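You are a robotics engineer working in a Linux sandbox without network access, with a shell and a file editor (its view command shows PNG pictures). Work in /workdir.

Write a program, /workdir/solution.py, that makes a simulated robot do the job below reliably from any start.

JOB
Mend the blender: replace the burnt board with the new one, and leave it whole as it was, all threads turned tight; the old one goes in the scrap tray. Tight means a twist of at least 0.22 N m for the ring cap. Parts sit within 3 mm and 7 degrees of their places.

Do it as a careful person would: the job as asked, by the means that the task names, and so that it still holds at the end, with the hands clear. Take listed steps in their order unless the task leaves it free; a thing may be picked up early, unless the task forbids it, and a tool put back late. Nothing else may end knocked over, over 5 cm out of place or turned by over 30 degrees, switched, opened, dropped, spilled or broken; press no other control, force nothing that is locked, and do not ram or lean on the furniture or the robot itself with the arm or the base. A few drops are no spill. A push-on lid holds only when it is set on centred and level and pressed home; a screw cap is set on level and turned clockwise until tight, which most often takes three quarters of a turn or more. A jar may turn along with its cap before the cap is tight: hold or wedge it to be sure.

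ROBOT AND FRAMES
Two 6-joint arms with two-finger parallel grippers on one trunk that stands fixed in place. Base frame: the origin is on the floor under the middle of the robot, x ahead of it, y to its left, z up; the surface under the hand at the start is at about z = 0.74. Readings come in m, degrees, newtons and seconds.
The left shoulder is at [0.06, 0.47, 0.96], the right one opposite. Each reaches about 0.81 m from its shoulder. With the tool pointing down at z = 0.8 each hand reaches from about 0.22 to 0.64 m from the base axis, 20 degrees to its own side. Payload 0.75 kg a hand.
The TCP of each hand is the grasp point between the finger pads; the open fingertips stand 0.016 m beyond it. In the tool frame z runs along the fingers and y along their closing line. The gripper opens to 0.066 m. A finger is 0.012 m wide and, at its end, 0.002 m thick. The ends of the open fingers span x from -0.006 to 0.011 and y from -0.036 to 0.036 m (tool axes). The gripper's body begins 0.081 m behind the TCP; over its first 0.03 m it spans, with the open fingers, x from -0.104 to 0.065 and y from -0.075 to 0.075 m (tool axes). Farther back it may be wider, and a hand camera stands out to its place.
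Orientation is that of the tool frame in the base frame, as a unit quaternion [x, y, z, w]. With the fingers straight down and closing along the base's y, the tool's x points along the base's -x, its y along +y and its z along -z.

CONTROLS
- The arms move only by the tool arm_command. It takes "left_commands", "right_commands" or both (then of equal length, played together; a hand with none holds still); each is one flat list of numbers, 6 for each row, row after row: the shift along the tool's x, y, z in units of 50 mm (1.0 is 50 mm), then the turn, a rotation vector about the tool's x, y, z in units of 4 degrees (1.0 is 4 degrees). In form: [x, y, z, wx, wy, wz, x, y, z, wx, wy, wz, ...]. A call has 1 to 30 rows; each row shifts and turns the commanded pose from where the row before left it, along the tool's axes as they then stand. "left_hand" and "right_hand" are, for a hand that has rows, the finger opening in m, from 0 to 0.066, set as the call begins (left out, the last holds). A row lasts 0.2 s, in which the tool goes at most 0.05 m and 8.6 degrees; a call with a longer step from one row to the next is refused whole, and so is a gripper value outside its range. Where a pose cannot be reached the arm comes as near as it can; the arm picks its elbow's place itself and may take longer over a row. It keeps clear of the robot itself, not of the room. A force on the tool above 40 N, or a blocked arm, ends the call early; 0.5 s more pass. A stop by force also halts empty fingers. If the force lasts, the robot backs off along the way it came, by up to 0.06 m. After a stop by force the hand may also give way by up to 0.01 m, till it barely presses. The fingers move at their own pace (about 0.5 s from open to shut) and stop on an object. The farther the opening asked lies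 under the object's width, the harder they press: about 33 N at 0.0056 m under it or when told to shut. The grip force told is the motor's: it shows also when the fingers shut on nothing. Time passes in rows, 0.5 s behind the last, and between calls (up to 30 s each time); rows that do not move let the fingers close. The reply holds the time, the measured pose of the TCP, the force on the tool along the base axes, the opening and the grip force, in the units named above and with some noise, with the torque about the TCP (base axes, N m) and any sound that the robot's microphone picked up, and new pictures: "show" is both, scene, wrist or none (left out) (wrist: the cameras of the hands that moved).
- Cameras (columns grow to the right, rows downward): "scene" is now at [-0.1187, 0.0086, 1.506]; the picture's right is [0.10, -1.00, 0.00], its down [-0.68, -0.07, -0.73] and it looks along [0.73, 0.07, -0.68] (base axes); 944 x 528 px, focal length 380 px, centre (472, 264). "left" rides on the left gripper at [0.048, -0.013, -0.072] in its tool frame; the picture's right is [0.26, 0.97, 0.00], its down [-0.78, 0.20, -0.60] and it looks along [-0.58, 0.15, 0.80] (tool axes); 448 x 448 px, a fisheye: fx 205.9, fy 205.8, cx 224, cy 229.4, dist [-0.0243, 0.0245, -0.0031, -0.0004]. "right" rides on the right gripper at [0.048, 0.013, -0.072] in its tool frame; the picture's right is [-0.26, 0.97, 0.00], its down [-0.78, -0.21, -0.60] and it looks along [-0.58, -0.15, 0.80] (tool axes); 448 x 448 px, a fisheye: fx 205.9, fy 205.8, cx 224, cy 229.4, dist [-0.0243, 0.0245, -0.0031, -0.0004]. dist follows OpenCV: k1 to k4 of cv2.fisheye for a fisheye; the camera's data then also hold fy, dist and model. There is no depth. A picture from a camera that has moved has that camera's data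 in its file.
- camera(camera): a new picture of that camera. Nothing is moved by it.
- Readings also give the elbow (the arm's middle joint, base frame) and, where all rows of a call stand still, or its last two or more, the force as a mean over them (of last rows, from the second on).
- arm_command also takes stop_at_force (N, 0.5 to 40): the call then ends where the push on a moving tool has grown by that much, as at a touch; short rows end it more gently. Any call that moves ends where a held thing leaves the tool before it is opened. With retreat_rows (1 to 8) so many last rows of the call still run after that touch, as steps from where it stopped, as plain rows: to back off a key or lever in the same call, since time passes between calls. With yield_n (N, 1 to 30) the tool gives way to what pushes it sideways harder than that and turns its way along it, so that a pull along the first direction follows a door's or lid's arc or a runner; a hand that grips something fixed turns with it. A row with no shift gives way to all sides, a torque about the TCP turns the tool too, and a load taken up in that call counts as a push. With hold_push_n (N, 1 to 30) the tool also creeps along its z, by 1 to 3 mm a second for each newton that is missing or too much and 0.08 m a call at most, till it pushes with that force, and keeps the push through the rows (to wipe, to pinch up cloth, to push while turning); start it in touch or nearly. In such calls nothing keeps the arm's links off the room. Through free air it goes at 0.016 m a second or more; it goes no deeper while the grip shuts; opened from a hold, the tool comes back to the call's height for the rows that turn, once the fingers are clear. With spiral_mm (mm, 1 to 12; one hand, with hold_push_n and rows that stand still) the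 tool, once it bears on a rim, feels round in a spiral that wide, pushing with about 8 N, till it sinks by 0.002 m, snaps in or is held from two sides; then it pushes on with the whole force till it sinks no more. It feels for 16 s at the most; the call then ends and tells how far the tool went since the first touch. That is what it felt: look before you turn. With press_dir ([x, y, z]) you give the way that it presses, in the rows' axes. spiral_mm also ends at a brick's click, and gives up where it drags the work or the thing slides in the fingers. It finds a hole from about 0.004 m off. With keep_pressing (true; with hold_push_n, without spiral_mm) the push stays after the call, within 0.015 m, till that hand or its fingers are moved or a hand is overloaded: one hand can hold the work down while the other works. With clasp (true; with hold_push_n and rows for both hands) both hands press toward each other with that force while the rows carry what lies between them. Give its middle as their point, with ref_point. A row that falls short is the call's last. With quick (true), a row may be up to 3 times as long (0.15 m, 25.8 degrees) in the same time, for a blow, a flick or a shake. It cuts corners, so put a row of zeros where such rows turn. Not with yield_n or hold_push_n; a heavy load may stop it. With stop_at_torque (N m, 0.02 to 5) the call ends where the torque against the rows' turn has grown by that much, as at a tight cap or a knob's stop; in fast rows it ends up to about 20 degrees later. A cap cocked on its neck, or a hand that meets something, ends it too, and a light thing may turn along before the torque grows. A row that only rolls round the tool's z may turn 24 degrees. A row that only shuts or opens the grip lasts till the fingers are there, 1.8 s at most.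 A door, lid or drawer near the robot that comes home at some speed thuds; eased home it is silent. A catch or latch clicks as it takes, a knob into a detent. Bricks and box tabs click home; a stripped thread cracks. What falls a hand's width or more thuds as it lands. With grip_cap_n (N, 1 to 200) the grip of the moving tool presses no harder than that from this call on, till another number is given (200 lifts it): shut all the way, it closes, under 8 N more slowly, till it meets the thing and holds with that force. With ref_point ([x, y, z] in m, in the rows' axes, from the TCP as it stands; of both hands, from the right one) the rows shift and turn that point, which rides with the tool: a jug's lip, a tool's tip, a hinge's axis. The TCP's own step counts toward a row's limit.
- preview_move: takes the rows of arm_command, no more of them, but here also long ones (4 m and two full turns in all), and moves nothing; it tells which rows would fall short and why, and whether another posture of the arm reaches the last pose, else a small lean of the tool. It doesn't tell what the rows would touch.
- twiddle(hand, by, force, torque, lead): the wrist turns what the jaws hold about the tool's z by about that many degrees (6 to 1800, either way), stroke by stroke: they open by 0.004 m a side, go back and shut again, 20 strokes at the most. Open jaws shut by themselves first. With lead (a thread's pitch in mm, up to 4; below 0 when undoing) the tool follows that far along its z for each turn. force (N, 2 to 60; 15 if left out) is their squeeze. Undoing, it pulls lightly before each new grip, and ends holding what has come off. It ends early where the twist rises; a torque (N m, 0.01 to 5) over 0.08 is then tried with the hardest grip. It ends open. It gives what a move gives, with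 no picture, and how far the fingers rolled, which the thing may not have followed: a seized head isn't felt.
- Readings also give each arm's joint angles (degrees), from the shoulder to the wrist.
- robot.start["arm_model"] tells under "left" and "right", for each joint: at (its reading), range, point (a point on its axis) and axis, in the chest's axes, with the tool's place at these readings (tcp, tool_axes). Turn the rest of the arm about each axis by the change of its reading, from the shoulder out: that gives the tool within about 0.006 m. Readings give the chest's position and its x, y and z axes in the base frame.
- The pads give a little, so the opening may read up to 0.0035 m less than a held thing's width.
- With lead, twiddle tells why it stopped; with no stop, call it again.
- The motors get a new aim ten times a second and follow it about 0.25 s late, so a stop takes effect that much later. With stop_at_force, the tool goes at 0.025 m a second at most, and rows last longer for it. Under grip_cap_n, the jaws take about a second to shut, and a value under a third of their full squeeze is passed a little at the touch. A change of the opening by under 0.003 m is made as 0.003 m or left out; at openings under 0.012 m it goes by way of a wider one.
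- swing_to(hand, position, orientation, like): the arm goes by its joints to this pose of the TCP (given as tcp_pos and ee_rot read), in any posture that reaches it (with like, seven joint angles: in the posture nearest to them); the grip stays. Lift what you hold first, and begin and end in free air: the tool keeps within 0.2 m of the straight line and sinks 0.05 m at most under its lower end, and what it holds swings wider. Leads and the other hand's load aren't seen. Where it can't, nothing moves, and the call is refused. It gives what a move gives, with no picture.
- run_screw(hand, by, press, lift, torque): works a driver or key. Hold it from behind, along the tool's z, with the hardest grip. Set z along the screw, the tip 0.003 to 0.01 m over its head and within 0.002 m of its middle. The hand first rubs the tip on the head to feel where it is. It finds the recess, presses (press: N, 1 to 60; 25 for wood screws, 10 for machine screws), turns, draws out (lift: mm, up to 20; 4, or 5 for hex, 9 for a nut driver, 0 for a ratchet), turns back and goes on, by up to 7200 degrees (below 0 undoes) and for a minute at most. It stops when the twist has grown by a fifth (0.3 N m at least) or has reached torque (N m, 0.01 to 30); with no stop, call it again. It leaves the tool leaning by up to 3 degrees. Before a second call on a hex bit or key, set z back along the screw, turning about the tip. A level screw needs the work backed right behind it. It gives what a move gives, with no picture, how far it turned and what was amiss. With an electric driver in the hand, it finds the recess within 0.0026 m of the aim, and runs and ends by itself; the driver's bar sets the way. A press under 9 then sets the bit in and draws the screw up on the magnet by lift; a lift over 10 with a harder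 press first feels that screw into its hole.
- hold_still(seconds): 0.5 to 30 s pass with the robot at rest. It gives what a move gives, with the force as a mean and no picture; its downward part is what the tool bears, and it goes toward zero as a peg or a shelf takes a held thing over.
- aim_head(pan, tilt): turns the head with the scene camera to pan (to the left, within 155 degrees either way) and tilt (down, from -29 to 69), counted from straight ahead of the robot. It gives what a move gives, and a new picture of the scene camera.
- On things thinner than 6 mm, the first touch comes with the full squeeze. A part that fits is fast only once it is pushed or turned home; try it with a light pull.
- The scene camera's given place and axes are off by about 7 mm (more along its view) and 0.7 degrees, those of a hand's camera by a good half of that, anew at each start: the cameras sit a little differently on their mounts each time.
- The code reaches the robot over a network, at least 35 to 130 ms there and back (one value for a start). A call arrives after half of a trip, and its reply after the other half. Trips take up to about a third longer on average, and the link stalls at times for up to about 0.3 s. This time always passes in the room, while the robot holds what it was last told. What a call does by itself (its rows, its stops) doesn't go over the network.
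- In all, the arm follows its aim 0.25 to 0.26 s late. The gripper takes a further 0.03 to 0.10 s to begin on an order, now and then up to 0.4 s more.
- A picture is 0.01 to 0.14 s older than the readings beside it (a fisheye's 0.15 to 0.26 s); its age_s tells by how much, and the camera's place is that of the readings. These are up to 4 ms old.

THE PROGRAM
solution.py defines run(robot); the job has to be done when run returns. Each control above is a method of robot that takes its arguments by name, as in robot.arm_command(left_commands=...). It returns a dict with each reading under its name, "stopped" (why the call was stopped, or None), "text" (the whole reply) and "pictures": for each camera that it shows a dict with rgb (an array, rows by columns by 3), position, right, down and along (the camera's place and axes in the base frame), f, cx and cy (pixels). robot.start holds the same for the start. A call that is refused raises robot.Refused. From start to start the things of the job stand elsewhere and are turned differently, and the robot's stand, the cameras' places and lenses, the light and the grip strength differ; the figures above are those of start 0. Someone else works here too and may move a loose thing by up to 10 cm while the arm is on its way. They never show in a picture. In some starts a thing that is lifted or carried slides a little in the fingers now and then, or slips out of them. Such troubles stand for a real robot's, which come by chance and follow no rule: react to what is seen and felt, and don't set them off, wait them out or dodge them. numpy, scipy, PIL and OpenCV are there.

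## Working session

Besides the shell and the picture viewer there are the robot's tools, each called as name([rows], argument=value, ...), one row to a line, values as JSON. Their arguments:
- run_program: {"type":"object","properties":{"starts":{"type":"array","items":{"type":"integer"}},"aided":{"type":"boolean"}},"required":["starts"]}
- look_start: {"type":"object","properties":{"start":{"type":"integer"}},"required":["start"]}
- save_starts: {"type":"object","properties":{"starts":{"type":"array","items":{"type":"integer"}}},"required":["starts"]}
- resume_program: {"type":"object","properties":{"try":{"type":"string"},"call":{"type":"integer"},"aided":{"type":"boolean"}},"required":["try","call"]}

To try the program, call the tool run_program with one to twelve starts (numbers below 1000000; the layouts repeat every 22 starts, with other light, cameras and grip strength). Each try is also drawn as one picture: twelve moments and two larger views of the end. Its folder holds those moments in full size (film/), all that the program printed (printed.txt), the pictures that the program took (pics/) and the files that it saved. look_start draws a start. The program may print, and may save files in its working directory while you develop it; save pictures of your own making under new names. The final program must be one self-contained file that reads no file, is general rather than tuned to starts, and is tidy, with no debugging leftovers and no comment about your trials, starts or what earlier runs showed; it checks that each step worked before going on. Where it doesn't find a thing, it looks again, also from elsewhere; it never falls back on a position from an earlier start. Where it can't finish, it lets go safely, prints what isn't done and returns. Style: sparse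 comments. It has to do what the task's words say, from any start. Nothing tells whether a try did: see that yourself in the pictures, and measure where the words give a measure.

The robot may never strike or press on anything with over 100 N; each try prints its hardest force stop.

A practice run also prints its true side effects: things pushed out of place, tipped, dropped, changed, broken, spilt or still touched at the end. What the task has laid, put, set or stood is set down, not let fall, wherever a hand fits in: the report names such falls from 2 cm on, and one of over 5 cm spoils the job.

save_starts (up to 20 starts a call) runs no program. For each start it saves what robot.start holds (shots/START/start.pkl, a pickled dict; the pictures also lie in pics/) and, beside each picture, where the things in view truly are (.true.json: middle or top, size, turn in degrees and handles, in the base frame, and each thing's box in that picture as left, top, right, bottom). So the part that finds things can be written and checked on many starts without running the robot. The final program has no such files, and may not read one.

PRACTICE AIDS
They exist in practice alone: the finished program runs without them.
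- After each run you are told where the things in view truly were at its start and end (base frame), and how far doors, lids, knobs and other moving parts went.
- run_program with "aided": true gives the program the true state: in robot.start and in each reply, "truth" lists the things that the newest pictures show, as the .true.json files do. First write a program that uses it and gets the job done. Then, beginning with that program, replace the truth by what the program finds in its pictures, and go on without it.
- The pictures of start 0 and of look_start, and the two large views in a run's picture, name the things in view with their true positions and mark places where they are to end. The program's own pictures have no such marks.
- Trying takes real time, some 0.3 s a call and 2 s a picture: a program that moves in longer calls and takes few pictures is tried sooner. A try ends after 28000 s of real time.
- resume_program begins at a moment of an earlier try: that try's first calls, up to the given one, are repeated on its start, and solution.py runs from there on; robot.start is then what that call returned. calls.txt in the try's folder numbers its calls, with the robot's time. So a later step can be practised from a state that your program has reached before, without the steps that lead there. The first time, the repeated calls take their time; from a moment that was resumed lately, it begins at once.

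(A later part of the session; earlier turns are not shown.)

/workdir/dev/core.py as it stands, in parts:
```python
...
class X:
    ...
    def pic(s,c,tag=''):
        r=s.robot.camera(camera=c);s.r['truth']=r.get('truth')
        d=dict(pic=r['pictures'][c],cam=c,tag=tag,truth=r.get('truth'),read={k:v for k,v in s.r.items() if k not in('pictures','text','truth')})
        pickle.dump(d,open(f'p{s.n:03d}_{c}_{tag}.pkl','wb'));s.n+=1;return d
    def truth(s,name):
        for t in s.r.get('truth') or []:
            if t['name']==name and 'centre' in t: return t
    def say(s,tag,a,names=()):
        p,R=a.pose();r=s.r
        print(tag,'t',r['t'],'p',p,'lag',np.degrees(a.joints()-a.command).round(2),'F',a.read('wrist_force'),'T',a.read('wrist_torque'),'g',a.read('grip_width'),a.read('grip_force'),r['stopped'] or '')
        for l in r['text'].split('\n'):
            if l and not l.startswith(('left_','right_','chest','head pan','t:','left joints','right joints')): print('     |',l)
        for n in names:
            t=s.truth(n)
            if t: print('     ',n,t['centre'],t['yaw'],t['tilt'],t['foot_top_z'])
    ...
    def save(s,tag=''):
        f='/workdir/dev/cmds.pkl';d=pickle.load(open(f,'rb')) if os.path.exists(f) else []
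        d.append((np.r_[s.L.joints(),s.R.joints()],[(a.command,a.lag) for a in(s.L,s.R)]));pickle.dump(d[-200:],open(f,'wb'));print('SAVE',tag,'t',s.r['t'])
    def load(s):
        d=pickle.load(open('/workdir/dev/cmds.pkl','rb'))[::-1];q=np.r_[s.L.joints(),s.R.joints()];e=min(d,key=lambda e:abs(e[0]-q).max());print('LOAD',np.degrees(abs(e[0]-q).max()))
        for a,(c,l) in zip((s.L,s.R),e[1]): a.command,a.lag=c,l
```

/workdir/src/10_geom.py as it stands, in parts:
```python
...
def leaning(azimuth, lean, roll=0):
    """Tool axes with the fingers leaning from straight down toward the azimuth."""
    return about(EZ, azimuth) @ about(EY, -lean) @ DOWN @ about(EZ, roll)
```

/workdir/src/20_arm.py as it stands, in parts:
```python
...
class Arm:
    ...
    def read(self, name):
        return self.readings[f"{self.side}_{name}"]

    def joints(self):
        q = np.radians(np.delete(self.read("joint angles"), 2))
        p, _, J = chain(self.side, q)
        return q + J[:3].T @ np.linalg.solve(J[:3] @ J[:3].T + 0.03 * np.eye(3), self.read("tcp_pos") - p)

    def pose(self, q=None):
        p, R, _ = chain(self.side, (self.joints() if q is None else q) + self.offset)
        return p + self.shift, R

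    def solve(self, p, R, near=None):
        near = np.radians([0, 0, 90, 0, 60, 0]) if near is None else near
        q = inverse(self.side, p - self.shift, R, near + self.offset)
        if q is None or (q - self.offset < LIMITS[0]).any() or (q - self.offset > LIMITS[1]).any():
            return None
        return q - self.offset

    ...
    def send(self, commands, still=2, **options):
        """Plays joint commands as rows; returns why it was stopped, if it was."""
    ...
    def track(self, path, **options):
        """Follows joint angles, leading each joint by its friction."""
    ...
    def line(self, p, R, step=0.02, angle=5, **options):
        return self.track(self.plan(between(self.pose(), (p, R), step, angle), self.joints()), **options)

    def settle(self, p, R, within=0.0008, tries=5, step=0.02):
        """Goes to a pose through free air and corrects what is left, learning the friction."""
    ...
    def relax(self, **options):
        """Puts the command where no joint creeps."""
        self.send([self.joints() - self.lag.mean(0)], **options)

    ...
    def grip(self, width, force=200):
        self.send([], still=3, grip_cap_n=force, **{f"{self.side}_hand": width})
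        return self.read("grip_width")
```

resume_program(try="022_start6", call=425, aided=true)

```text
start 6: the program ran to its end; ended at 911 s after 146 calls; force stops 0; side effects: rw cap is still touched; picture: runs/023_start6/film.png
truly, at the start (base frame, m): new board middle [0.481, 0.225, 0.744], turned 4.0 degrees; handle shell middle [0.42, 0.12, 0.903], turned -90.0 degrees; ring cap middle [0.42, 0.12, 0.947], turned -90.0 degrees; top knob middle [0.42, 0.12, 0.96], turned -90.0 degrees; scrap tray top [0.46, -0.18, 0.744], turned -90.0 degrees; blender body middle [0.42, 0.12, 0.854], turned -90.0 degrees; scrap tray middle [0.46, -0.18, 0.757], turned -90.0 degrees; board block middle [0.48, 0.32, 0.748], turned -90.0 degrees
truly, at the end (base frame, m): new board middle [0.481, 0.225, 0.744], turned 4.0 degrees; handle shell middle [0.42, 0.12, 0.903], turned -90.0 degrees; ring cap middle [0.42, 0.12, 0.947], turned -53.0 degrees; top knob middle [0.299, 0.301, 0.746], turned -89.0 degrees; burnt board middle [0.409, 0.121, 0.899], turned -93.0 degrees; scrap tray top [0.46, -0.18, 0.744], turned -90.0 degrees; blender body middle [0.42, 0.12, 0.854], turned -93.0 degrees; scrap tray middle [0.46, -0.18, 0.757], turned -90.0 degrees; board block middle [0.48, 0.32, 0.748], turned -90.0 degrees; leaflet middle [0.72, -0.077, 0.873], turned -86.0 degrees
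.0 0 [0.945, 0.957]
down 0.960 t 703.6 p [0.4239 0.1211 0.9638] lag [ 0.28  0.1   0.1  -0.06  0.09  0.12] F [5.9, -6.2, 13.8] T [0.32, 0.33, 0.03] g 0.0507 28.5 
      ring cap [0.421, 0.12, 0.951] -32.0 0 [0.945, 0.957]
SAVE on t 703.6
turned 120 t 714.6 p [0.418  0.1165 0.9634] lag [ 0.14  2.42  0.51 -0.05 -0.07  0.51] F [6.5, -5.7, -2.7] T [0.18, 0.22, 0.06] g 0.0507 28.9 
      ring cap [0.418, 0.119, 0.95] -152.0 1 [0.944, 0.957]
turned 240 t 737.7 p [0.4191 0.1174 0.9609] lag [-0.01  2.69  0.46  0.06 -0.07  0.11] F [1.7, -1.8, -4.8] T [-0.07, -0.16, 0.03] g 0.0507 28.8 
      ring cap [0.419, 0.12, 0.95] 88.0 0 [0.944, 0.956]
turned 360 t 760.4 p [0.4199 0.1176 0.9607] lag [-0.01  2.94  0.16 -0.14  0.18  0.51] F [6.8, -5.9, -3.9] T [-0.02, -0.07, 0.04] g 0.0507 28.5 
      ring cap [0.42, 0.12, 0.95] -32.0 0 [0.943, 0.956]
turned 480 t 783.3 p [0.4202 0.1161 0.9615] lag [ 0.05  2.9   0.19 -0.13  0.02  0.21] F [5.5, -5.7, -3.1] T [-0.08, -0.3, 0.05] g 0.0507 29.0 
      ring cap [0.42, 0.12, 0.949] -152.0 0 [0.943, 0.955]
turned 600 t 806.4 p [0.4196 0.1158 0.9628] lag [0.08 2.73 0.14 0.06 0.09 0.23] F [7.6, -6.8, -1.7] T [0.07, 0.14, 0.07] g 0.0507 29.1 
      ring cap [0.42, 0.118, 0.949] 88.0 1 [0.943, 0.955]
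turned 720 t 829.4 p [0.4187 0.1152 0.9621] lag [ 0.09  2.98 -0.14  0.42  0.51  0.43] F [10.6, -9.5, 3.2] T [0.17, 0.52, 0.04] g 0.0507 29.4 
      ring cap [0.419, 0.118, 0.948] -32.0 1 [0.942, 0.955]
turned 840 t 851.9 p [0.4186 0.1159 0.9608] lag [ 0.16  2.85 -0.28 -0.07  0.36  0.33] F [11.0, -10.1, 2.6] T [0.3, 0.24, 0.05] g 0.0507 29.1 
      ring cap [0.419, 0.12, 0.948] -152.0 0 [0.942, 0.954]
turned 960 t 875.0 p [0.4189 0.1161 0.9624] lag [ 0.09  2.6  -0.37  0.13  0.57  0.43] F [5.9, -6.8, 0.5] T [0.04, 0.09, 0.08] g 0.0507 28.9 
      ring cap [0.419, 0.117, 0.948] 89.0 1 [0.941, 0.954]
turned 1080 t 896.6 p [0.4205 0.1168 0.9589] lag [ 0.02  3.01 -0.46 -0.34  0.36  0.93] F [12.1, -9.9, 1.7] T [0.16, -0.08, 0.14] g 0.0507 29.0 
      ring cap [0.42, 0.119, 0.947] -31.0 0 [0.941, 0.953]
tight t 910.7 p [0.4237 0.1189 0.96  ] lag [0.07 0.71 0.2  0.16 0.21 1.78] F [-2.3, 3.0, 2.3] T [0.23, 0.12, 0.44] g 0.0507 28.8 
 t 910.7 p [0.4237 0.1189 0.96  ] lag [0.07 0.71 0.2  0.16 0.21 1.78] F [-2.3, 3.0, 2.3] T [0.23, 0.12, 0.44] g 0.0507 28.8 
      blender body [0.42, 0.12, 0.854] -93.0 0 [0.746, 0.963]
      ring cap [0.42, 0.12, 0.947] -53.0 0 [0.941, 0.953]
      handle shell [0.42, 0.12, 0.903] -90.0 0 [0.866, 0.941]
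SAVE tight t 910.7
```

```bash
cd /workdir; sed 's/lag \[[^]]*\]//; s/ T \[[^]]*\]//' runs/023_start6/printed.txt | cut -c1-120 | head -40; tail -1 runs/023_start6/calls.txt
```

```text
LOAD 0.056028682221781305
ring t 668.1 p [0.364  0.3804 0.7599]  F [-4.8, 0.8, 0.4] g 0.0507 28.9 
      ring cap [0.361, 0.38, 0.746] -32.0 0 [0.74, 0.752]
over t 681.0 p [0.4232 0.1213 0.9895]  F [5.8, -4.6, -1.0] g 0.0507 29.2 
      blender body [0.42, 0.12, 0.854] -89.0 0 [0.746, 0.963]
      ring cap [0.42, 0.121, 0.976] -32.0 0 [0.97, 0.983]
      handle shell [0.42, 0.12, 0.903] -85.0 0 [0.866, 0.941]
SAVE over t 681.0
down 0.988 t 682.5 p [0.4229 0.1214 0.9895]  F [11.3, -10.2, 3.3] g 0.0507 29.3 
      ring cap [0.42, 0.121, 0.976] -32.0 1 [0.97, 0.983]
down 0.986 t 684.0 p [0.4227 0.1214 0.9871]  F [11.1, -10.5, 3.7] g 0.0507 29.5 
      ring cap [0.42, 0.121, 0.974] -32.0 1 [0.968, 0.98]
down 0.984 t 685.5 p [0.4226 0.1204 0.9849]  F [11.3, -11.1, 3.2] g 0.0507 29.0 
      ring cap [0.419, 0.12, 0.972] -32.0 0 [0.965, 0.978]
down 0.982 t 687.1 p [0.4233 0.1221 0.9828]  F [10.4, -11.6, 1.5] g 0.0507 28.5 
      ring cap [0.42, 0.122, 0.97] -32.0 0 [0.963, 0.976]
down 0.980 t 688.6 p [0.4224 0.1206 0.9804]  F [2.7, -0.8, 4.2] g 0.0507 29.2 
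      ring cap [0.419, 0.12, 0.967] -32.0 0 [0.961, 0.973]
down 0.978 t 690.1 p [0.423  0.1205 0.979 ]  F [1.5, -1.4, 3.2] g 0.0507 29.0 
      ring cap [0.42, 0.12, 0.966] -32.0 0 [0.96, 0.972]
down 0.976 t 691.6 p [0.423  0.1205 0.9764]  F [1.4, -2.3, 3.2] g 0.0507 28.9 
      ring cap [0.42, 0.12, 0.963] -32.0 0 [0.957, 0.969]
down 0.974 t 693.1 p [0.4228 0.1207 0.9741]  F [1.7, -1.7, 2.9] g 0.0507 29.0 
      ring cap [0.42, 0.12, 0.961] -32.0 0 [0.955, 0.967]
down 0.972 t 694.6 p [0.4228 0.1212 0.9714]  F [1.6, -0.8, 3.8] g 0.0507 28.8 
      ring cap [0.42, 0.12, 0.958] -32.0 0 [0.952, 0.964]
down 0.970 t 696.1 p [0.4226 0.121  0.9696]  F [-9.4, 8.1, -3.0] g 0.0507 29.4 
      ring cap [0.42, 0.121, 0.956] -32.0 1 [0.95, 0.963]
down 0.968 t 697.6 p [0.4227 0.1213 0.9686]  F [9.2, -8.2, 1.2] g 0.0507 29.2 
      ring cap [0.42, 0.121, 0.955] -32.0 0 [0.949, 0.962]
down 0.966 t 699.1 p [0.4236 0.121  0.9666]  F [1.2, -1.5, 4.0] g 0.0507 28.9 
      ring cap [0.42, 0.12, 0.953] -32.0 0 [0.947, 0.96]
down 0.964 t 700.6 p [0.4234 0.1213 0.9639]  F [0.5, -3.5, 7.5] g 0.0507 29.3 
      ring cap [0.42, 0.121, 0.951] -32.0 0 [0.945, 0.957]
down 0.962 t 702.1 p [0.4236 0.1212 0.9638]  F [2.2, -3.3, 11.8] g 0.0507 29.4 
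      ring cap [0.42, 0.12, 0.951] -32.0 0 [0.945, 0.957]
down 0.960 t 703.6 p [0.4239 0.1211 0.9638]  F [5.9, -6.2, 13.8] g 0.0507 28.5 
      ring cap [0.421, 0.12, 0.951] -32.0 0 [0.945, 0.957]
SAVE on t 703.6
turned 120 t 714.6 p [0.418  0.1165 0.9634]  F [6.5, -5.7, -2.7] g 0.0507 28.9 
571 910.8 s camera
```

```bash
cd /workdir
cat > solution.py <<'E'
import sys; sys.path.insert(0,'/workdir/dev')
from core import *
N=('blender body','ring cap','top knob')
def run(robot):
    x=X(robot);B=np.array([.42,.12,0]);L,R=x.L,x.R;x.load()
    R.shift[:]=[0,0,-.004];L.shift[:]=[.0005,0,-.002]
    L.relax();L.grip(.066);p,Q=L.pose();L.line(p+EZ*.05,Q)
    Q=leaning(-44,0);K=-Q[:,0]*.0036;T=np.array([.299,.301,0]);L.line(T+K+[0,0,1.0],Q,.03)
    L.settle(T+K+[0,0,.80],Q,step=.03);L.settle(T+K+[0,0,.7595],Q,step=.008);L.relax();L.grip(0,200);x.say('knob',L,N[2:])
    L.line(T+K+[0,0,1.0],Q,.03);L.settle(B+K+[0,0,.99],Q,.0005);x.pic('left','knobhigh');x.say('over',L,N);x.save('over')
    for d in((4,0),(-3,0),(0,3),(0,-2),(0,0)):
        o=np.r_[d,0]*.001;L.settle(B+K+o+[0,0,.987],Q,.0005);q=L.joints();print('OFFSET',d)
        for z in np.arange(.983,.962,-.002):
            L.track([L.solve(B+K+o+[0,0,z],Q,q)]);x.pic('scene');t=x.truth('top knob');b=x.truth('ring cap')
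            print('  %.3f'%z,L.pose()[0],L.read('wrist_force'),t['centre'],t['tilt'],b['centre'],[l for l in x.r['text'].split('\n') if 'heard' in l])
            if L.read('wrist_force')[2]>(10 if d!=(0,0) else 30) or t['centre'][2]<.9665 and d!=(0,0): break
    L.relax();L.grip(.05);L.line(B+K+EZ*1.0,Q);x.pic('left','done');x.say('done',L,N)
E
```

```text
(no output)
```

resume_program(try="023_start6", call=571, aided=true)

```text
start 6: the program ran to its end; ended at 1010 s after 87 calls; force stops 0; side effects: none; picture: runs/024_start6/film.png
truly, at the start (base frame, m): new board middle [0.481, 0.225, 0.744], turned 4.0 degrees; handle shell middle [0.42, 0.12, 0.903], turned -90.0 degrees; ring cap middle [0.42, 0.12, 0.947], turned -90.0 degrees; top knob middle [0.42, 0.12, 0.96], turned -90.0 degrees; scrap tray top [0.46, -0.18, 0.744], turned -90.0 degrees; blender body middle [0.42, 0.12, 0.854], turned -90.0 degrees; scrap tray middle [0.46, -0.18, 0.757], turned -90.0 degrees; board block middle [0.48, 0.32, 0.748], turned -90.0 degrees
truly, at the end (base frame, m): new board middle [0.481, 0.225, 0.744], turned 4.0 degrees; handle shell middle [0.42, 0.12, 0.903], turned -89.0 degrees; ring cap middle [0.42, 0.12, 0.947], turned -52.0 degrees; top knob middle [0.42, 0.12, 0.961], turned -90.0 degrees; scrap tray top [0.46, -0.18, 0.744], turned -90.0 degrees; blender body middle [0.42, 0.12, 0.854], turned -92.0 degrees; scrap tray middle [0.46, -0.18, 0.757], turned -90.0 degrees; board block middle [0.48, 0.32, 0.748], turned -90.0 degrees; leaflet middle [0.72, -0.077, 0.873], turned -86.0 degrees
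SAVE over t 949.7
OFFSET (4, 0)
  0.983 [0.4274 0.1185 0.9824] [0.0, -0.1, 2.0] [0.424, 0.121, 0.97] 0 [0.42, 0.12, 0.947] []
  0.981 [0.4278 0.118  0.9823] [5.3, -5.2, 13.7] [0.425, 0.121, 0.969] 0 [0.42, 0.119, 0.947] []
OFFSET (-3, 0)
  0.983 [0.4191 0.1179 0.9833] [9.8, -11.1, 2.5] [0.416, 0.121, 0.971] 1 [0.42, 0.12, 0.947] []
  0.981 [0.4198 0.1187 0.9823] [-7.3, 7.0, 0.2] [0.416, 0.121, 0.97] 1 [0.42, 0.12, 0.947] []
  0.979 [0.421  0.1176 0.9824] [6.2, -6.9, 14.9] [0.418, 0.12, 0.97] 1 [0.421, 0.119, 0.947] []
OFFSET (0, 3)
  0.983 [0.4228 0.1206 0.9828] [11.3, -11.9, 2.2] [0.42, 0.123, 0.97] 1 [0.42, 0.12, 0.947] []
  0.981 [0.4225 0.1209 0.9826] [10.9, -10.1, 3.2] [0.419, 0.124, 0.97] 1 [0.42, 0.12, 0.947] []
  0.979 [0.4241 0.1194 0.9823] [7.3, -6.2, 15.4] [0.421, 0.122, 0.97] 1 [0.421, 0.118, 0.947] []
OFFSET (0, -2)
  0.983 [0.4228 0.1152 0.9828] [11.3, -11.8, 2.2] [0.42, 0.118, 0.97] 1 [0.42, 0.12, 0.947] []
  0.981 [0.4222 0.1159 0.9822] [10.5, -11.9, 2.7] [0.419, 0.118, 0.969] 1 [0.42, 0.12, 0.947] []
  0.979 [0.4233 0.1162 0.9778] [-6.1, 5.7, -1.6] [0.42, 0.119, 0.965] 1 [0.42, 0.119, 0.947] []
OFFSET (0, 0)
  0.983 [0.4221 0.117  0.9823] [7.8, -7.9, 12.4] [0.419, 0.119, 0.97] 1 [0.42, 0.12, 0.947] []
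  0.981 [0.4231 0.1173 0.9831] [-9.6, 10.2, -3.0] [0.42, 0.12, 0.97] 1 [0.42, 0.12, 0.947] []
  0.979 [0.422  0.1169 0.9786] [0.2, 0.6, 2.3] [0.419, 0.12, 0.966] 1 [0.419, 0.12, 0.947] []
  0.977 [0.423  0.1179 0.9754] [1.7, -2.7, 4.5] [0.42, 0.12, 0.963] 1 [0.42, 0.12, 0.947] []
  0.975 [0.4229 0.118  0.9751] [-2.2, 2.0, 0.9] [0.42, 0.121, 0.962] 1 [0.42, 0.12, 0.947] []
  0.973 [0.4233 0.1175 0.9738] [4.0, -3.7, 8.5] [0.42, 0.12, 0.961] 1 [0.42, 0.12, 0.947] []
  0.971 [0.4236 0.1173 0.9737] [8.8, -7.1, 15.3] [0.42, 0.12, 0.961] 1 [0.42, 0.12, 0.947] []
  0.969 [0.4237 0.1172 0.9737] [5.9, -6.2, 15.4] [0.42, 0.12, 0.961] 1 [0.42, 0.12, 0.947] []
  0.967 [0.4237 0.1169 0.9739] [3.2, -3.0, 13.7] [0.42, 0.119, 0.961] 1 [0.42, 0.119, 0.947] []
  0.965 [0.4241 0.1173 0.9738] [3.4, -3.3, 16.0] [0.421, 0.12, 0.961] 1 [0.421, 0.12, 0.947] []
  0.963 [0.4238 0.1168 0.9738] [4.6, -2.8, 17.6] [0.42, 0.119, 0.961] 1 [0.42, 0.119, 0.947] []
done t 1009.5 p [0.4228 0.1177 1.0024] lag [ 0.11  0.82 -0.04 -0.08  0.31 -0.01] F [-10.0, 9.3, -4.7] T [-0.15, -0.18, -0.02] g 0.0498 0.1 
      blender body [0.42, 0.12, 0.854] -92.0 0 [0.746, 0.963]
      ring cap [0.42, 0.12, 0.947] -52.0 0 [0.941, 0.953]
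      top knob [0.42, 0.12, 0.961] -90.0 0 [0.955, 0.968]
```

```bash
cd /workdir; sed 's/lag \[[^]]*\]//; s/ T \[[^]]*\]//' runs/024_start6/printed.txt | cut -c1-120 | head -22;  cat > solution.py <<'E'
import sys; sys.path.insert(0,'/workdir/dev')
from core import *
def run(robot):
    x=X(robot);L,R=x.L,x.R;x.load()
    for i in range(12):
        L.send([L.command+np.radians([0,0,0,0,0,-1.])]);x.pic('scene');print(np.degrees(L.joints()[5]).round(1),L.read('wrist_torque'),L.read('grip_width'),x.truth('ring cap')['yaw'],x.truth('blender body')['yaw'],x.r['stopped'],[l for l in x.r['text'].split('\n') if 'heard' in l])
E
```

```text
LOAD 0.013686459762824317
knob t 937.3 p [0.3024 0.299  0.7602]  F [1.5, -1.7, -0.4] g 0.0369 29.0 
      top knob [0.299, 0.301, 0.747] -89.0 0 [0.74, 0.754]
over t 949.7 p [0.4224 0.1173 0.9897]  F [11.6, -10.3, 3.5] g 0.0369 29.0 
      blender body [0.42, 0.12, 0.854] -93.0 0 [0.746, 0.963]
      ring cap [0.42, 0.12, 0.947] -53.0 0 [0.941, 0.953]
      top knob [0.419, 0.12, 0.977] -90.0 1 [0.97, 0.984]
SAVE over t 949.7
OFFSET (4, 0)
  0.983 [0.4274 0.1185 0.9824] [0.0, -0.1, 2.0] [0.424, 0.121, 0.97] 0 [0.42, 0.12, 0.947] []
  0.981 [0.4278 0.118  0.9823] [5.3, -5.2, 13.7] [0.425, 0.121, 0.969] 0 [0.42, 0.119, 0.947] []
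OFFSET (-3, 0)
  0.983 [0.4191 0.1179 0.9833] [9.8, -11.1, 2.5] [0.416, 0.121, 0.971] 1 [0.42, 0.12, 0.947] []
  0.981 [0.4198 0.1187 0.9823] [-7.3, 7.0, 0.2] [0.416, 0.121, 0.97] 1 [0.42, 0.12, 0.947] []
  0.979 [0.421  0.1176 0.9824] [6.2, -6.9, 14.9] [0.418, 0.12, 0.97] 1 [0.421, 0.119, 0.947] []
OFFSET (0, 3)
  0.983 [0.4228 0.1206 0.9828] [11.3, -11.9, 2.2] [0.42, 0.123, 0.97] 1 [0.42, 0.12, 0.947] []
  0.981 [0.4225 0.1209 0.9826] [10.9, -10.1, 3.2] [0.419, 0.124, 0.97] 1 [0.42, 0.12, 0.947] []
  0.979 [0.4241 0.1194 0.9823] [7.3, -6.2, 15.4] [0.421, 0.122, 0.97] 1 [0.421, 0.118, 0.947] []
OFFSET (0, -2)
  0.983 [0.4228 0.1152 0.9828] [11.3, -11.8, 2.2] [0.42, 0.118, 0.97] 1 [0.42, 0.12, 0.947] []
  0.981 [0.4222 0.1159 0.9822] [10.5, -11.9, 2.7] [0.419, 0.118, 0.969] 1 [0.42, 0.12, 0.947] []
```

resume_program(try="023_start6", call=571, aided=true)

```text
start 6: the program ran to its end; ended at 926 s after 24 calls; force stops 0; side effects: rw cap is still touched; picture: runs/025_start6/film.png
truly, at the start (base frame, m): new board middle [0.481, 0.225, 0.744], turned 4.0 degrees; handle shell middle [0.42, 0.12, 0.903], turned -90.0 degrees; ring cap middle [0.42, 0.12, 0.947], turned -90.0 degrees; top knob middle [0.42, 0.12, 0.96], turned -90.0 degrees; scrap tray top [0.46, -0.18, 0.744], turned -90.0 degrees; blender body middle [0.42, 0.12, 0.854], turned -90.0 degrees; scrap tray middle [0.46, -0.18, 0.757], turned -90.0 degrees; board block middle [0.48, 0.32, 0.748], turned -90.0 degrees
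truly, at the end (base frame, m): new board middle [0.481, 0.225, 0.744], turned 4.0 degrees; handle shell middle [0.42, 0.12, 0.904], turned -90.0 degrees; ring cap middle [0.42, 0.119, 0.947], turned -54.0 degrees; top knob middle [0.299, 0.301, 0.746], turned -89.0 degrees; scrap tray top [0.46, -0.18, 0.744], turned -90.0 degrees; blender body middle [0.42, 0.12, 0.855], turned -94.0 degrees; scrap tray middle [0.46, -0.18, 0.757], turned -90.0 degrees; board block middle [0.48, 0.32, 0.748], turned -90.0 degrees; leaflet middle [0.72, -0.077, 0.873], turned -86.0 degrees
LOAD 0.013686459762824317
30.7 [-0.3, -0.12, 0.4] 0.0507 -53.0 -93.0 None []
29.2 [-0.32, -0.11, 0.27] 0.0504 -53.0 -93.0 None []
28.4 [0.24, 0.14, 0.36] 0.0504 -53.0 -93.0 None []
27.4 [-0.26, -0.1, 0.33] 0.0504 -53.0 -93.0 None []
25.4 [0.15, 0.06, 0.07] 0.0498 -53.0 -93.0 None []
24.7 [0.16, 0.19, 0.17] 0.0498 -53.0 -93.0 None []
23.9 [0.22, 0.09, 0.3] 0.0495 -53.0 -93.0 None []
23.2 [0.28, 0.23, 0.29] 0.0495 -53.0 -93.0 None []
22.4 [0.3, 0.1, 0.39] 0.0495 -53.0 -93.0 None []
21.5 [0.21, 0.04, 0.37] 0.0492 -53.0 -93.0 None []
21.2 [0.28, 0.04, 0.53] 0.0492 -54.0 -94.0 None []
20.5 [-0.15, -0.25, 0.62] 0.0492 -54.0 -94.0 None []
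```

```bash
cd /workdir; ls; ls src dev runs
```

```text
dev
pics
runs
shots
solution.py
src
start0
dev:
__pycache__
cal6.py
cmd.pkl
cmd013.pkl
cmd015.pkl
cmds.pkl
core.py
crop.py
feat.py
finger.pkl
fit2.py
fit3.py
fit4.py
fit5.py
fit_finger.py
fit_obj.py
kin0.py
lib0.py
mont.py
ov.py
plot.py
vis0.py

runs:
002_start1
003_start0
004_start0
005_start17
006_start6
007_start11
007_start17
007_start6
008_start6
009_start6
010_start17
010_start6
011_start6
012_start6
013_start6
014_start6
015_start6
016_start6
017_start6
018_start6
019_start6
020_start6
021_start6
022_start6
023_start6
024_start6
025_start6

src:
10_geom.py
20_arm.py
```

```bash
cd /workdir; cat src/10_geom.py src/20_arm.py dev/core.py
```

```text
import cv2
import numpy as np
from scipy.optimize import least_squares
from scipy.spatial import ConvexHull
from scipy.spatial.transform import Rotation

EX, EY, EZ = np.eye(3)
DOWN = np.diag([-1.0, 1.0, -1.0])


class Trouble(Exception):
    """A step could not be done."""


def turn(vector):
    return Rotation.from_rotvec(vector).as_matrix()


def about(axis, degrees):
    return turn(np.asarray(axis) * np.radians(degrees))


def rotvec(R):
    return Rotation.from_matrix(R).as_rotvec()


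def norm(v):
    return np.linalg.norm(v, axis=-1)


def unit(v):
    return v / (norm(v)[..., None] + 1e-12)


def bearing(v):
    return np.degrees(np.arctan2(v[1], v[0]))


def wrap(degrees, period=360):
    return (degrees + period / 2) % period - period / 2


def leaning(azimuth, lean, roll=0):
    """Tool axes with the fingers leaning from straight down toward the azimuth."""
    return about(EZ, azimuth) @ about(EY, -lean) @ DOWN @ about(EZ, roll)


# Arm kinematics: joint places in the upright zero posture, from the shoulder.
SHOULDER = {"left": np.array([0.06, 0.47, 0.96]), "right": np.array([0.06, -0.47, 0.96])}
HANDED = {"left": -1.0, "right": 1.0}
ELBOW, FOREARM, HAND = np.array([0.0596, 0, 0.3]), 0.3, 0.1997
LINKS = np.array([[0, 0, 0], ELBOW, [0, 0, 0], [0, 0, FOREARM], [0, 0, 0], [0, 0, HAND]])
LIMITS = np.radians([[-172, -101, 14, -172, -102, -172], [172, 67, 175, 172, 123, 172]])
# Reading minus command while a joint moves in its positive and in its negative sense.
LAG = np.radians([[-0.15, 0.2, 0, -0.15, -0.25, -0.15], [0.15, 2.1, 0.65, 0.15, 0.35, 0.15]])


def chain(side, q):
    """Tool position, tool axes and Jacobian at the joint angles q."""
    p, R, places, axes = SHOULDER[side], np.eye(3), [], []
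    for i, (angle, link) in enumerate(zip(q, LINKS)):
        c, s = np.cos(angle), np.sin(angle)
        places.append(p)
        if i in (0, 3, 5):
            s *= HANDED[side]
            axes.append(R[:, 2] * HANDED[side])
            R = R @ [[c, -s, 0], [s, c, 0], [0, 0, 1]]
        else:
            axes.append(R[:, 1])
            R = R @ [[c, 0, s], [0, 1, 0], [-s, 0, c]]
        p = p + R @ link
    return p, R, np.hstack([np.cross(axes, p - np.array(places)), axes]).T


def inverse(side, p, R, near):
    """Joint angles for a tool pose, nearest to the given ones; None if out of reach."""
    wrist = p - HAND * R[:, 2] - SHOULDER[side]
    upper, skew = norm(ELBOW), np.arctan2(ELBOW[0], ELBOW[2])
    cosine = (wrist @ wrist - upper**2 - FOREARM**2) / (2 * upper * FOREARM)
    if abs(cosine) > 1:
        return None
    bend, pan = np.arccos(cosine), np.arctan2(wrist[1], wrist[0])
    rise = np.arctan2(norm(wrist[:2]), wrist[2]) - skew
    rise -= np.arctan2(FOREARM * np.sin(bend), upper + FOREARM * np.cos(bend))
    M = (turn(EZ * pan) @ turn(EY * (rise + bend + skew))).T @ R
    a, b, c = np.arctan2(M[1, 2], M[0, 2]), np.arccos(np.clip(M[2, 2], -1, 1)), np.arctan2(M[2, 1], -M[2, 0])
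    s = HANDED[side]
    options = np.array([[s * pan, rise, bend + skew, s * a, b, s * c],
                        [s * pan, rise, bend + skew, s * a + np.pi, -b, s * c + np.pi]])
    options = near + wrap(options - near, 2 * np.pi)
    return options[abs(options - near).sum(1).argmin()]


def between(start, end, step, angle):
    """Poses on the straight way from one pose to another."""
    spin = rotvec(end[1] @ start[1].T)
    n = int(np.ceil(max(norm(end[0] - start[0]) / step, np.degrees(norm(spin)) / angle, 1)))
    return [(start[0] + (end[0] - start[0]) * t, turn(spin * t) @ start[1]) for t in np.arange(1, n + 1) / n]


class Arm:
    """One arm, moved in calibrated coordinates with its joint friction made up for."""

    def __init__(self, robot, readings, side):
        self.robot, self.readings, self.side = robot, readings, side
        self.offset, self.shift = np.zeros(6), np.zeros(3)
        self.lag = LAG.copy()
        self.command = self.joints()

    def read(self, name):
        return self.readings[f"{self.side}_{name}"]

    def joints(self):
        q = np.radians(np.delete(self.read("joint angles"), 2))
        p, _, J = chain(self.side, q)
        return q + J[:3].T @ np.linalg.solve(J[:3] @ J[:3].T + 0.03 * np.eye(3), self.read("tcp_pos") - p)

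    def pose(self, q=None):
        p, R, _ = chain(self.side, (self.joints() if q is None else q) + self.offset)
        return p + self.shift, R

    def solve(self, p, R, near=None):
        near = np.radians([0, 0, 90, 0, 60, 0]) if near is None else near
        q = inverse(self.side, p - self.shift, R, near + self.offset)
        if q is None or (q - self.offset < LIMITS[0]).any() or (q - self.offset > LIMITS[1]).any():
            return None
        return q - self.offset

    def plan(self, poses, near):
        path = []
        for p, R in poses:
            near = self.solve(p, R, near)
            if near is None:
                raise Trouble(f"the {self.side} arm cannot reach {p.round(3)}")
            path.append(near)
        return path

    def send(self, commands, still=2, **options):
        """Plays joint commands as rows; returns why it was stopped, if it was."""
        rows, ends, last = [], [], self.command
        for q in commands:
            (p, R, _), (p1, R1, _) = chain(self.side, last), chain(self.side, q)
            n = int(np.ceil(max(norm(p1 - p) / 0.04, np.degrees(norm(rotvec(R.T @ R1))) / 7.5, 1)))
            for end in np.linspace(last, q, n + 1)[1:]:
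                p1, R1, _ = chain(self.side, end)
                rows.append(np.r_[R.T @ (p1 - p) / 0.05, np.degrees(rotvec(R.T @ R1)) / 4])
                ends.append(end)
                p, R = p1, R1
            last = q
        rows += [np.zeros(6)] * still
        ends += [last] * still
        for i in range(0, len(rows), 30):
            part = {f"{self.side}_commands": np.ravel(rows[i:i + 30]).tolist()}
            reply = self.robot.arm_command(**part, **options)
            self.readings.update(reply)
            if reply["stopped"]:
                self.command = self.joints()
                return reply["stopped"]
            self.command = ends[i:i + 30][-1]
        return None

    def track(self, path, **options):
        """Follows joint angles, leading each joint by its friction."""
        at, command, commands = self.joints(), self.command, []
        sense = np.zeros(6)
        for q in path:
            moving = np.sign(q - at) * (abs(q - at) > 6e-4)
            lead = np.where(moving > 0, self.lag[0], self.lag[1])
            if (moving * (moving - sense)).any():
                commands.append(np.where(moving != 0, at - 0.85 * lead - 0.15 * self.lag.mean(0), command))
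            at, sense = np.where(moving != 0, q, at), np.where(moving != 0, moving, sense)
            command = np.where(moving != 0, q - lead, command)
            commands.append(command)
        self.sense = sense
        return self.send(commands, **options)

    def line(self, p, R, step=0.02, angle=5, **options):
        return self.track(self.plan(between(self.pose(), (p, R), step, angle), self.joints()), **options)

    def settle(self, p, R, within=0.0008, tries=5, step=0.02):
        """Goes to a pose through free air and corrects what is left, learning the friction."""
        for attempt in range(tries):
            if self.line(p, R, step):
                raise Trouble(f"the {self.side} arm met something on its way")
            lag = self.joints() - self.command
            for row, sense in enumerate((1, -1)):
                self.lag[row] += 0.7 * (self.sense == sense) * (lag - self.lag[row])
            self.lag = np.clip(np.sort(self.lag, axis=0), LAG - 0.02, LAG + 0.02)
            if norm(self.pose()[0] - p) < within:
                break

    def relax(self, **options):
        """Puts the command where no joint creeps."""
        self.send([self.joints() - self.lag.mean(0)], **options)

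    def swing(self, q):
        p, R, _ = chain(self.side, q)
        like = np.insert(np.degrees(q), 2, 0).tolist()
        self.readings.update(self.robot.swing_to(
            hand=self.side, position=p.tolist(), orientation=Rotation.from_matrix(R).as_quat().tolist(), like=like))
        self.command = q

    def grip(self, width, force=200):
        self.send([], still=3, grip_cap_n=force, **{f"{self.side}_hand": width})
        return self.read("grip_width")


import os,glob,pickle,sys
for f in sorted(glob.glob('/workdir/src/*.py')): exec(compile(open(f).read(),f,'exec'))
np.set_printoptions(precision=4, suppress=True, linewidth=200)
class X:
    def __init__(s,robot):
        s.robot=robot;s.r=dict(robot.start);s.L=Arm(robot,s.r,'left');s.R=Arm(robot,s.r,'right');s.n=0
    def pic(s,c,tag=''):
        r=s.robot.camera(camera=c);s.r['truth']=r.get('truth')
        d=dict(pic=r['pictures'][c],cam=c,tag=tag,truth=r.get('truth'),read={k:v for k,v in s.r.items() if k not in('pictures','text','truth')})
        pickle.dump(d,open(f'p{s.n:03d}_{c}_{tag}.pkl','wb'));s.n+=1;return d
    def truth(s,name):
        for t in s.r.get('truth') or []:
            if t['name']==name and 'centre' in t: return t
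    def say(s,tag,a,names=()):
        p,R=a.pose();r=s.r
        print(tag,'t',r['t'],'p',p,'lag',np.degrees(a.joints()-a.command).round(2),'F',a.read('wrist_force'),'T',a.read('wrist_torque'),'g',a.read('grip_width'),a.read('grip_force'),r['stopped'] or '')
        for l in r['text'].split('\n'):
            if l and not l.startswith(('left_','right_','chest','head pan','t:','left joints','right joints')): print('     |',l)
        for n in names:
            t=s.truth(n)
            if t: print('     ',n,t['centre'],t['yaw'],t['tilt'],t['foot_top_z'])
    def key(s): return (tuple(s.r['left_joint angles']),tuple(s.r['right_joint angles']))
    def save(s,tag=''):
        f='/workdir/dev/cmds.pkl';d=pickle.load(open(f,'rb')) if os.path.exists(f) else []
        d.append((np.r_[s.L.joints(),s.R.joints()],[(a.command,a.lag) for a in(s.L,s.R)]));pickle.dump(d[-200:],open(f,'wb'));print('SAVE',tag,'t',s.r['t'])
    def load(s):
        d=pickle.load(open('/workdir/dev/cmds.pkl','rb'))[::-1];q=np.r_[s.L.joints(),s.R.joints()];e=min(d,key=lambda e:abs(e[0]-q).max());print('LOAD',np.degrees(abs(e[0]-q).max()))
        for a,(c,l) in zip((s.L,s.R),e[1]): a.command,a.lag=c,l
```

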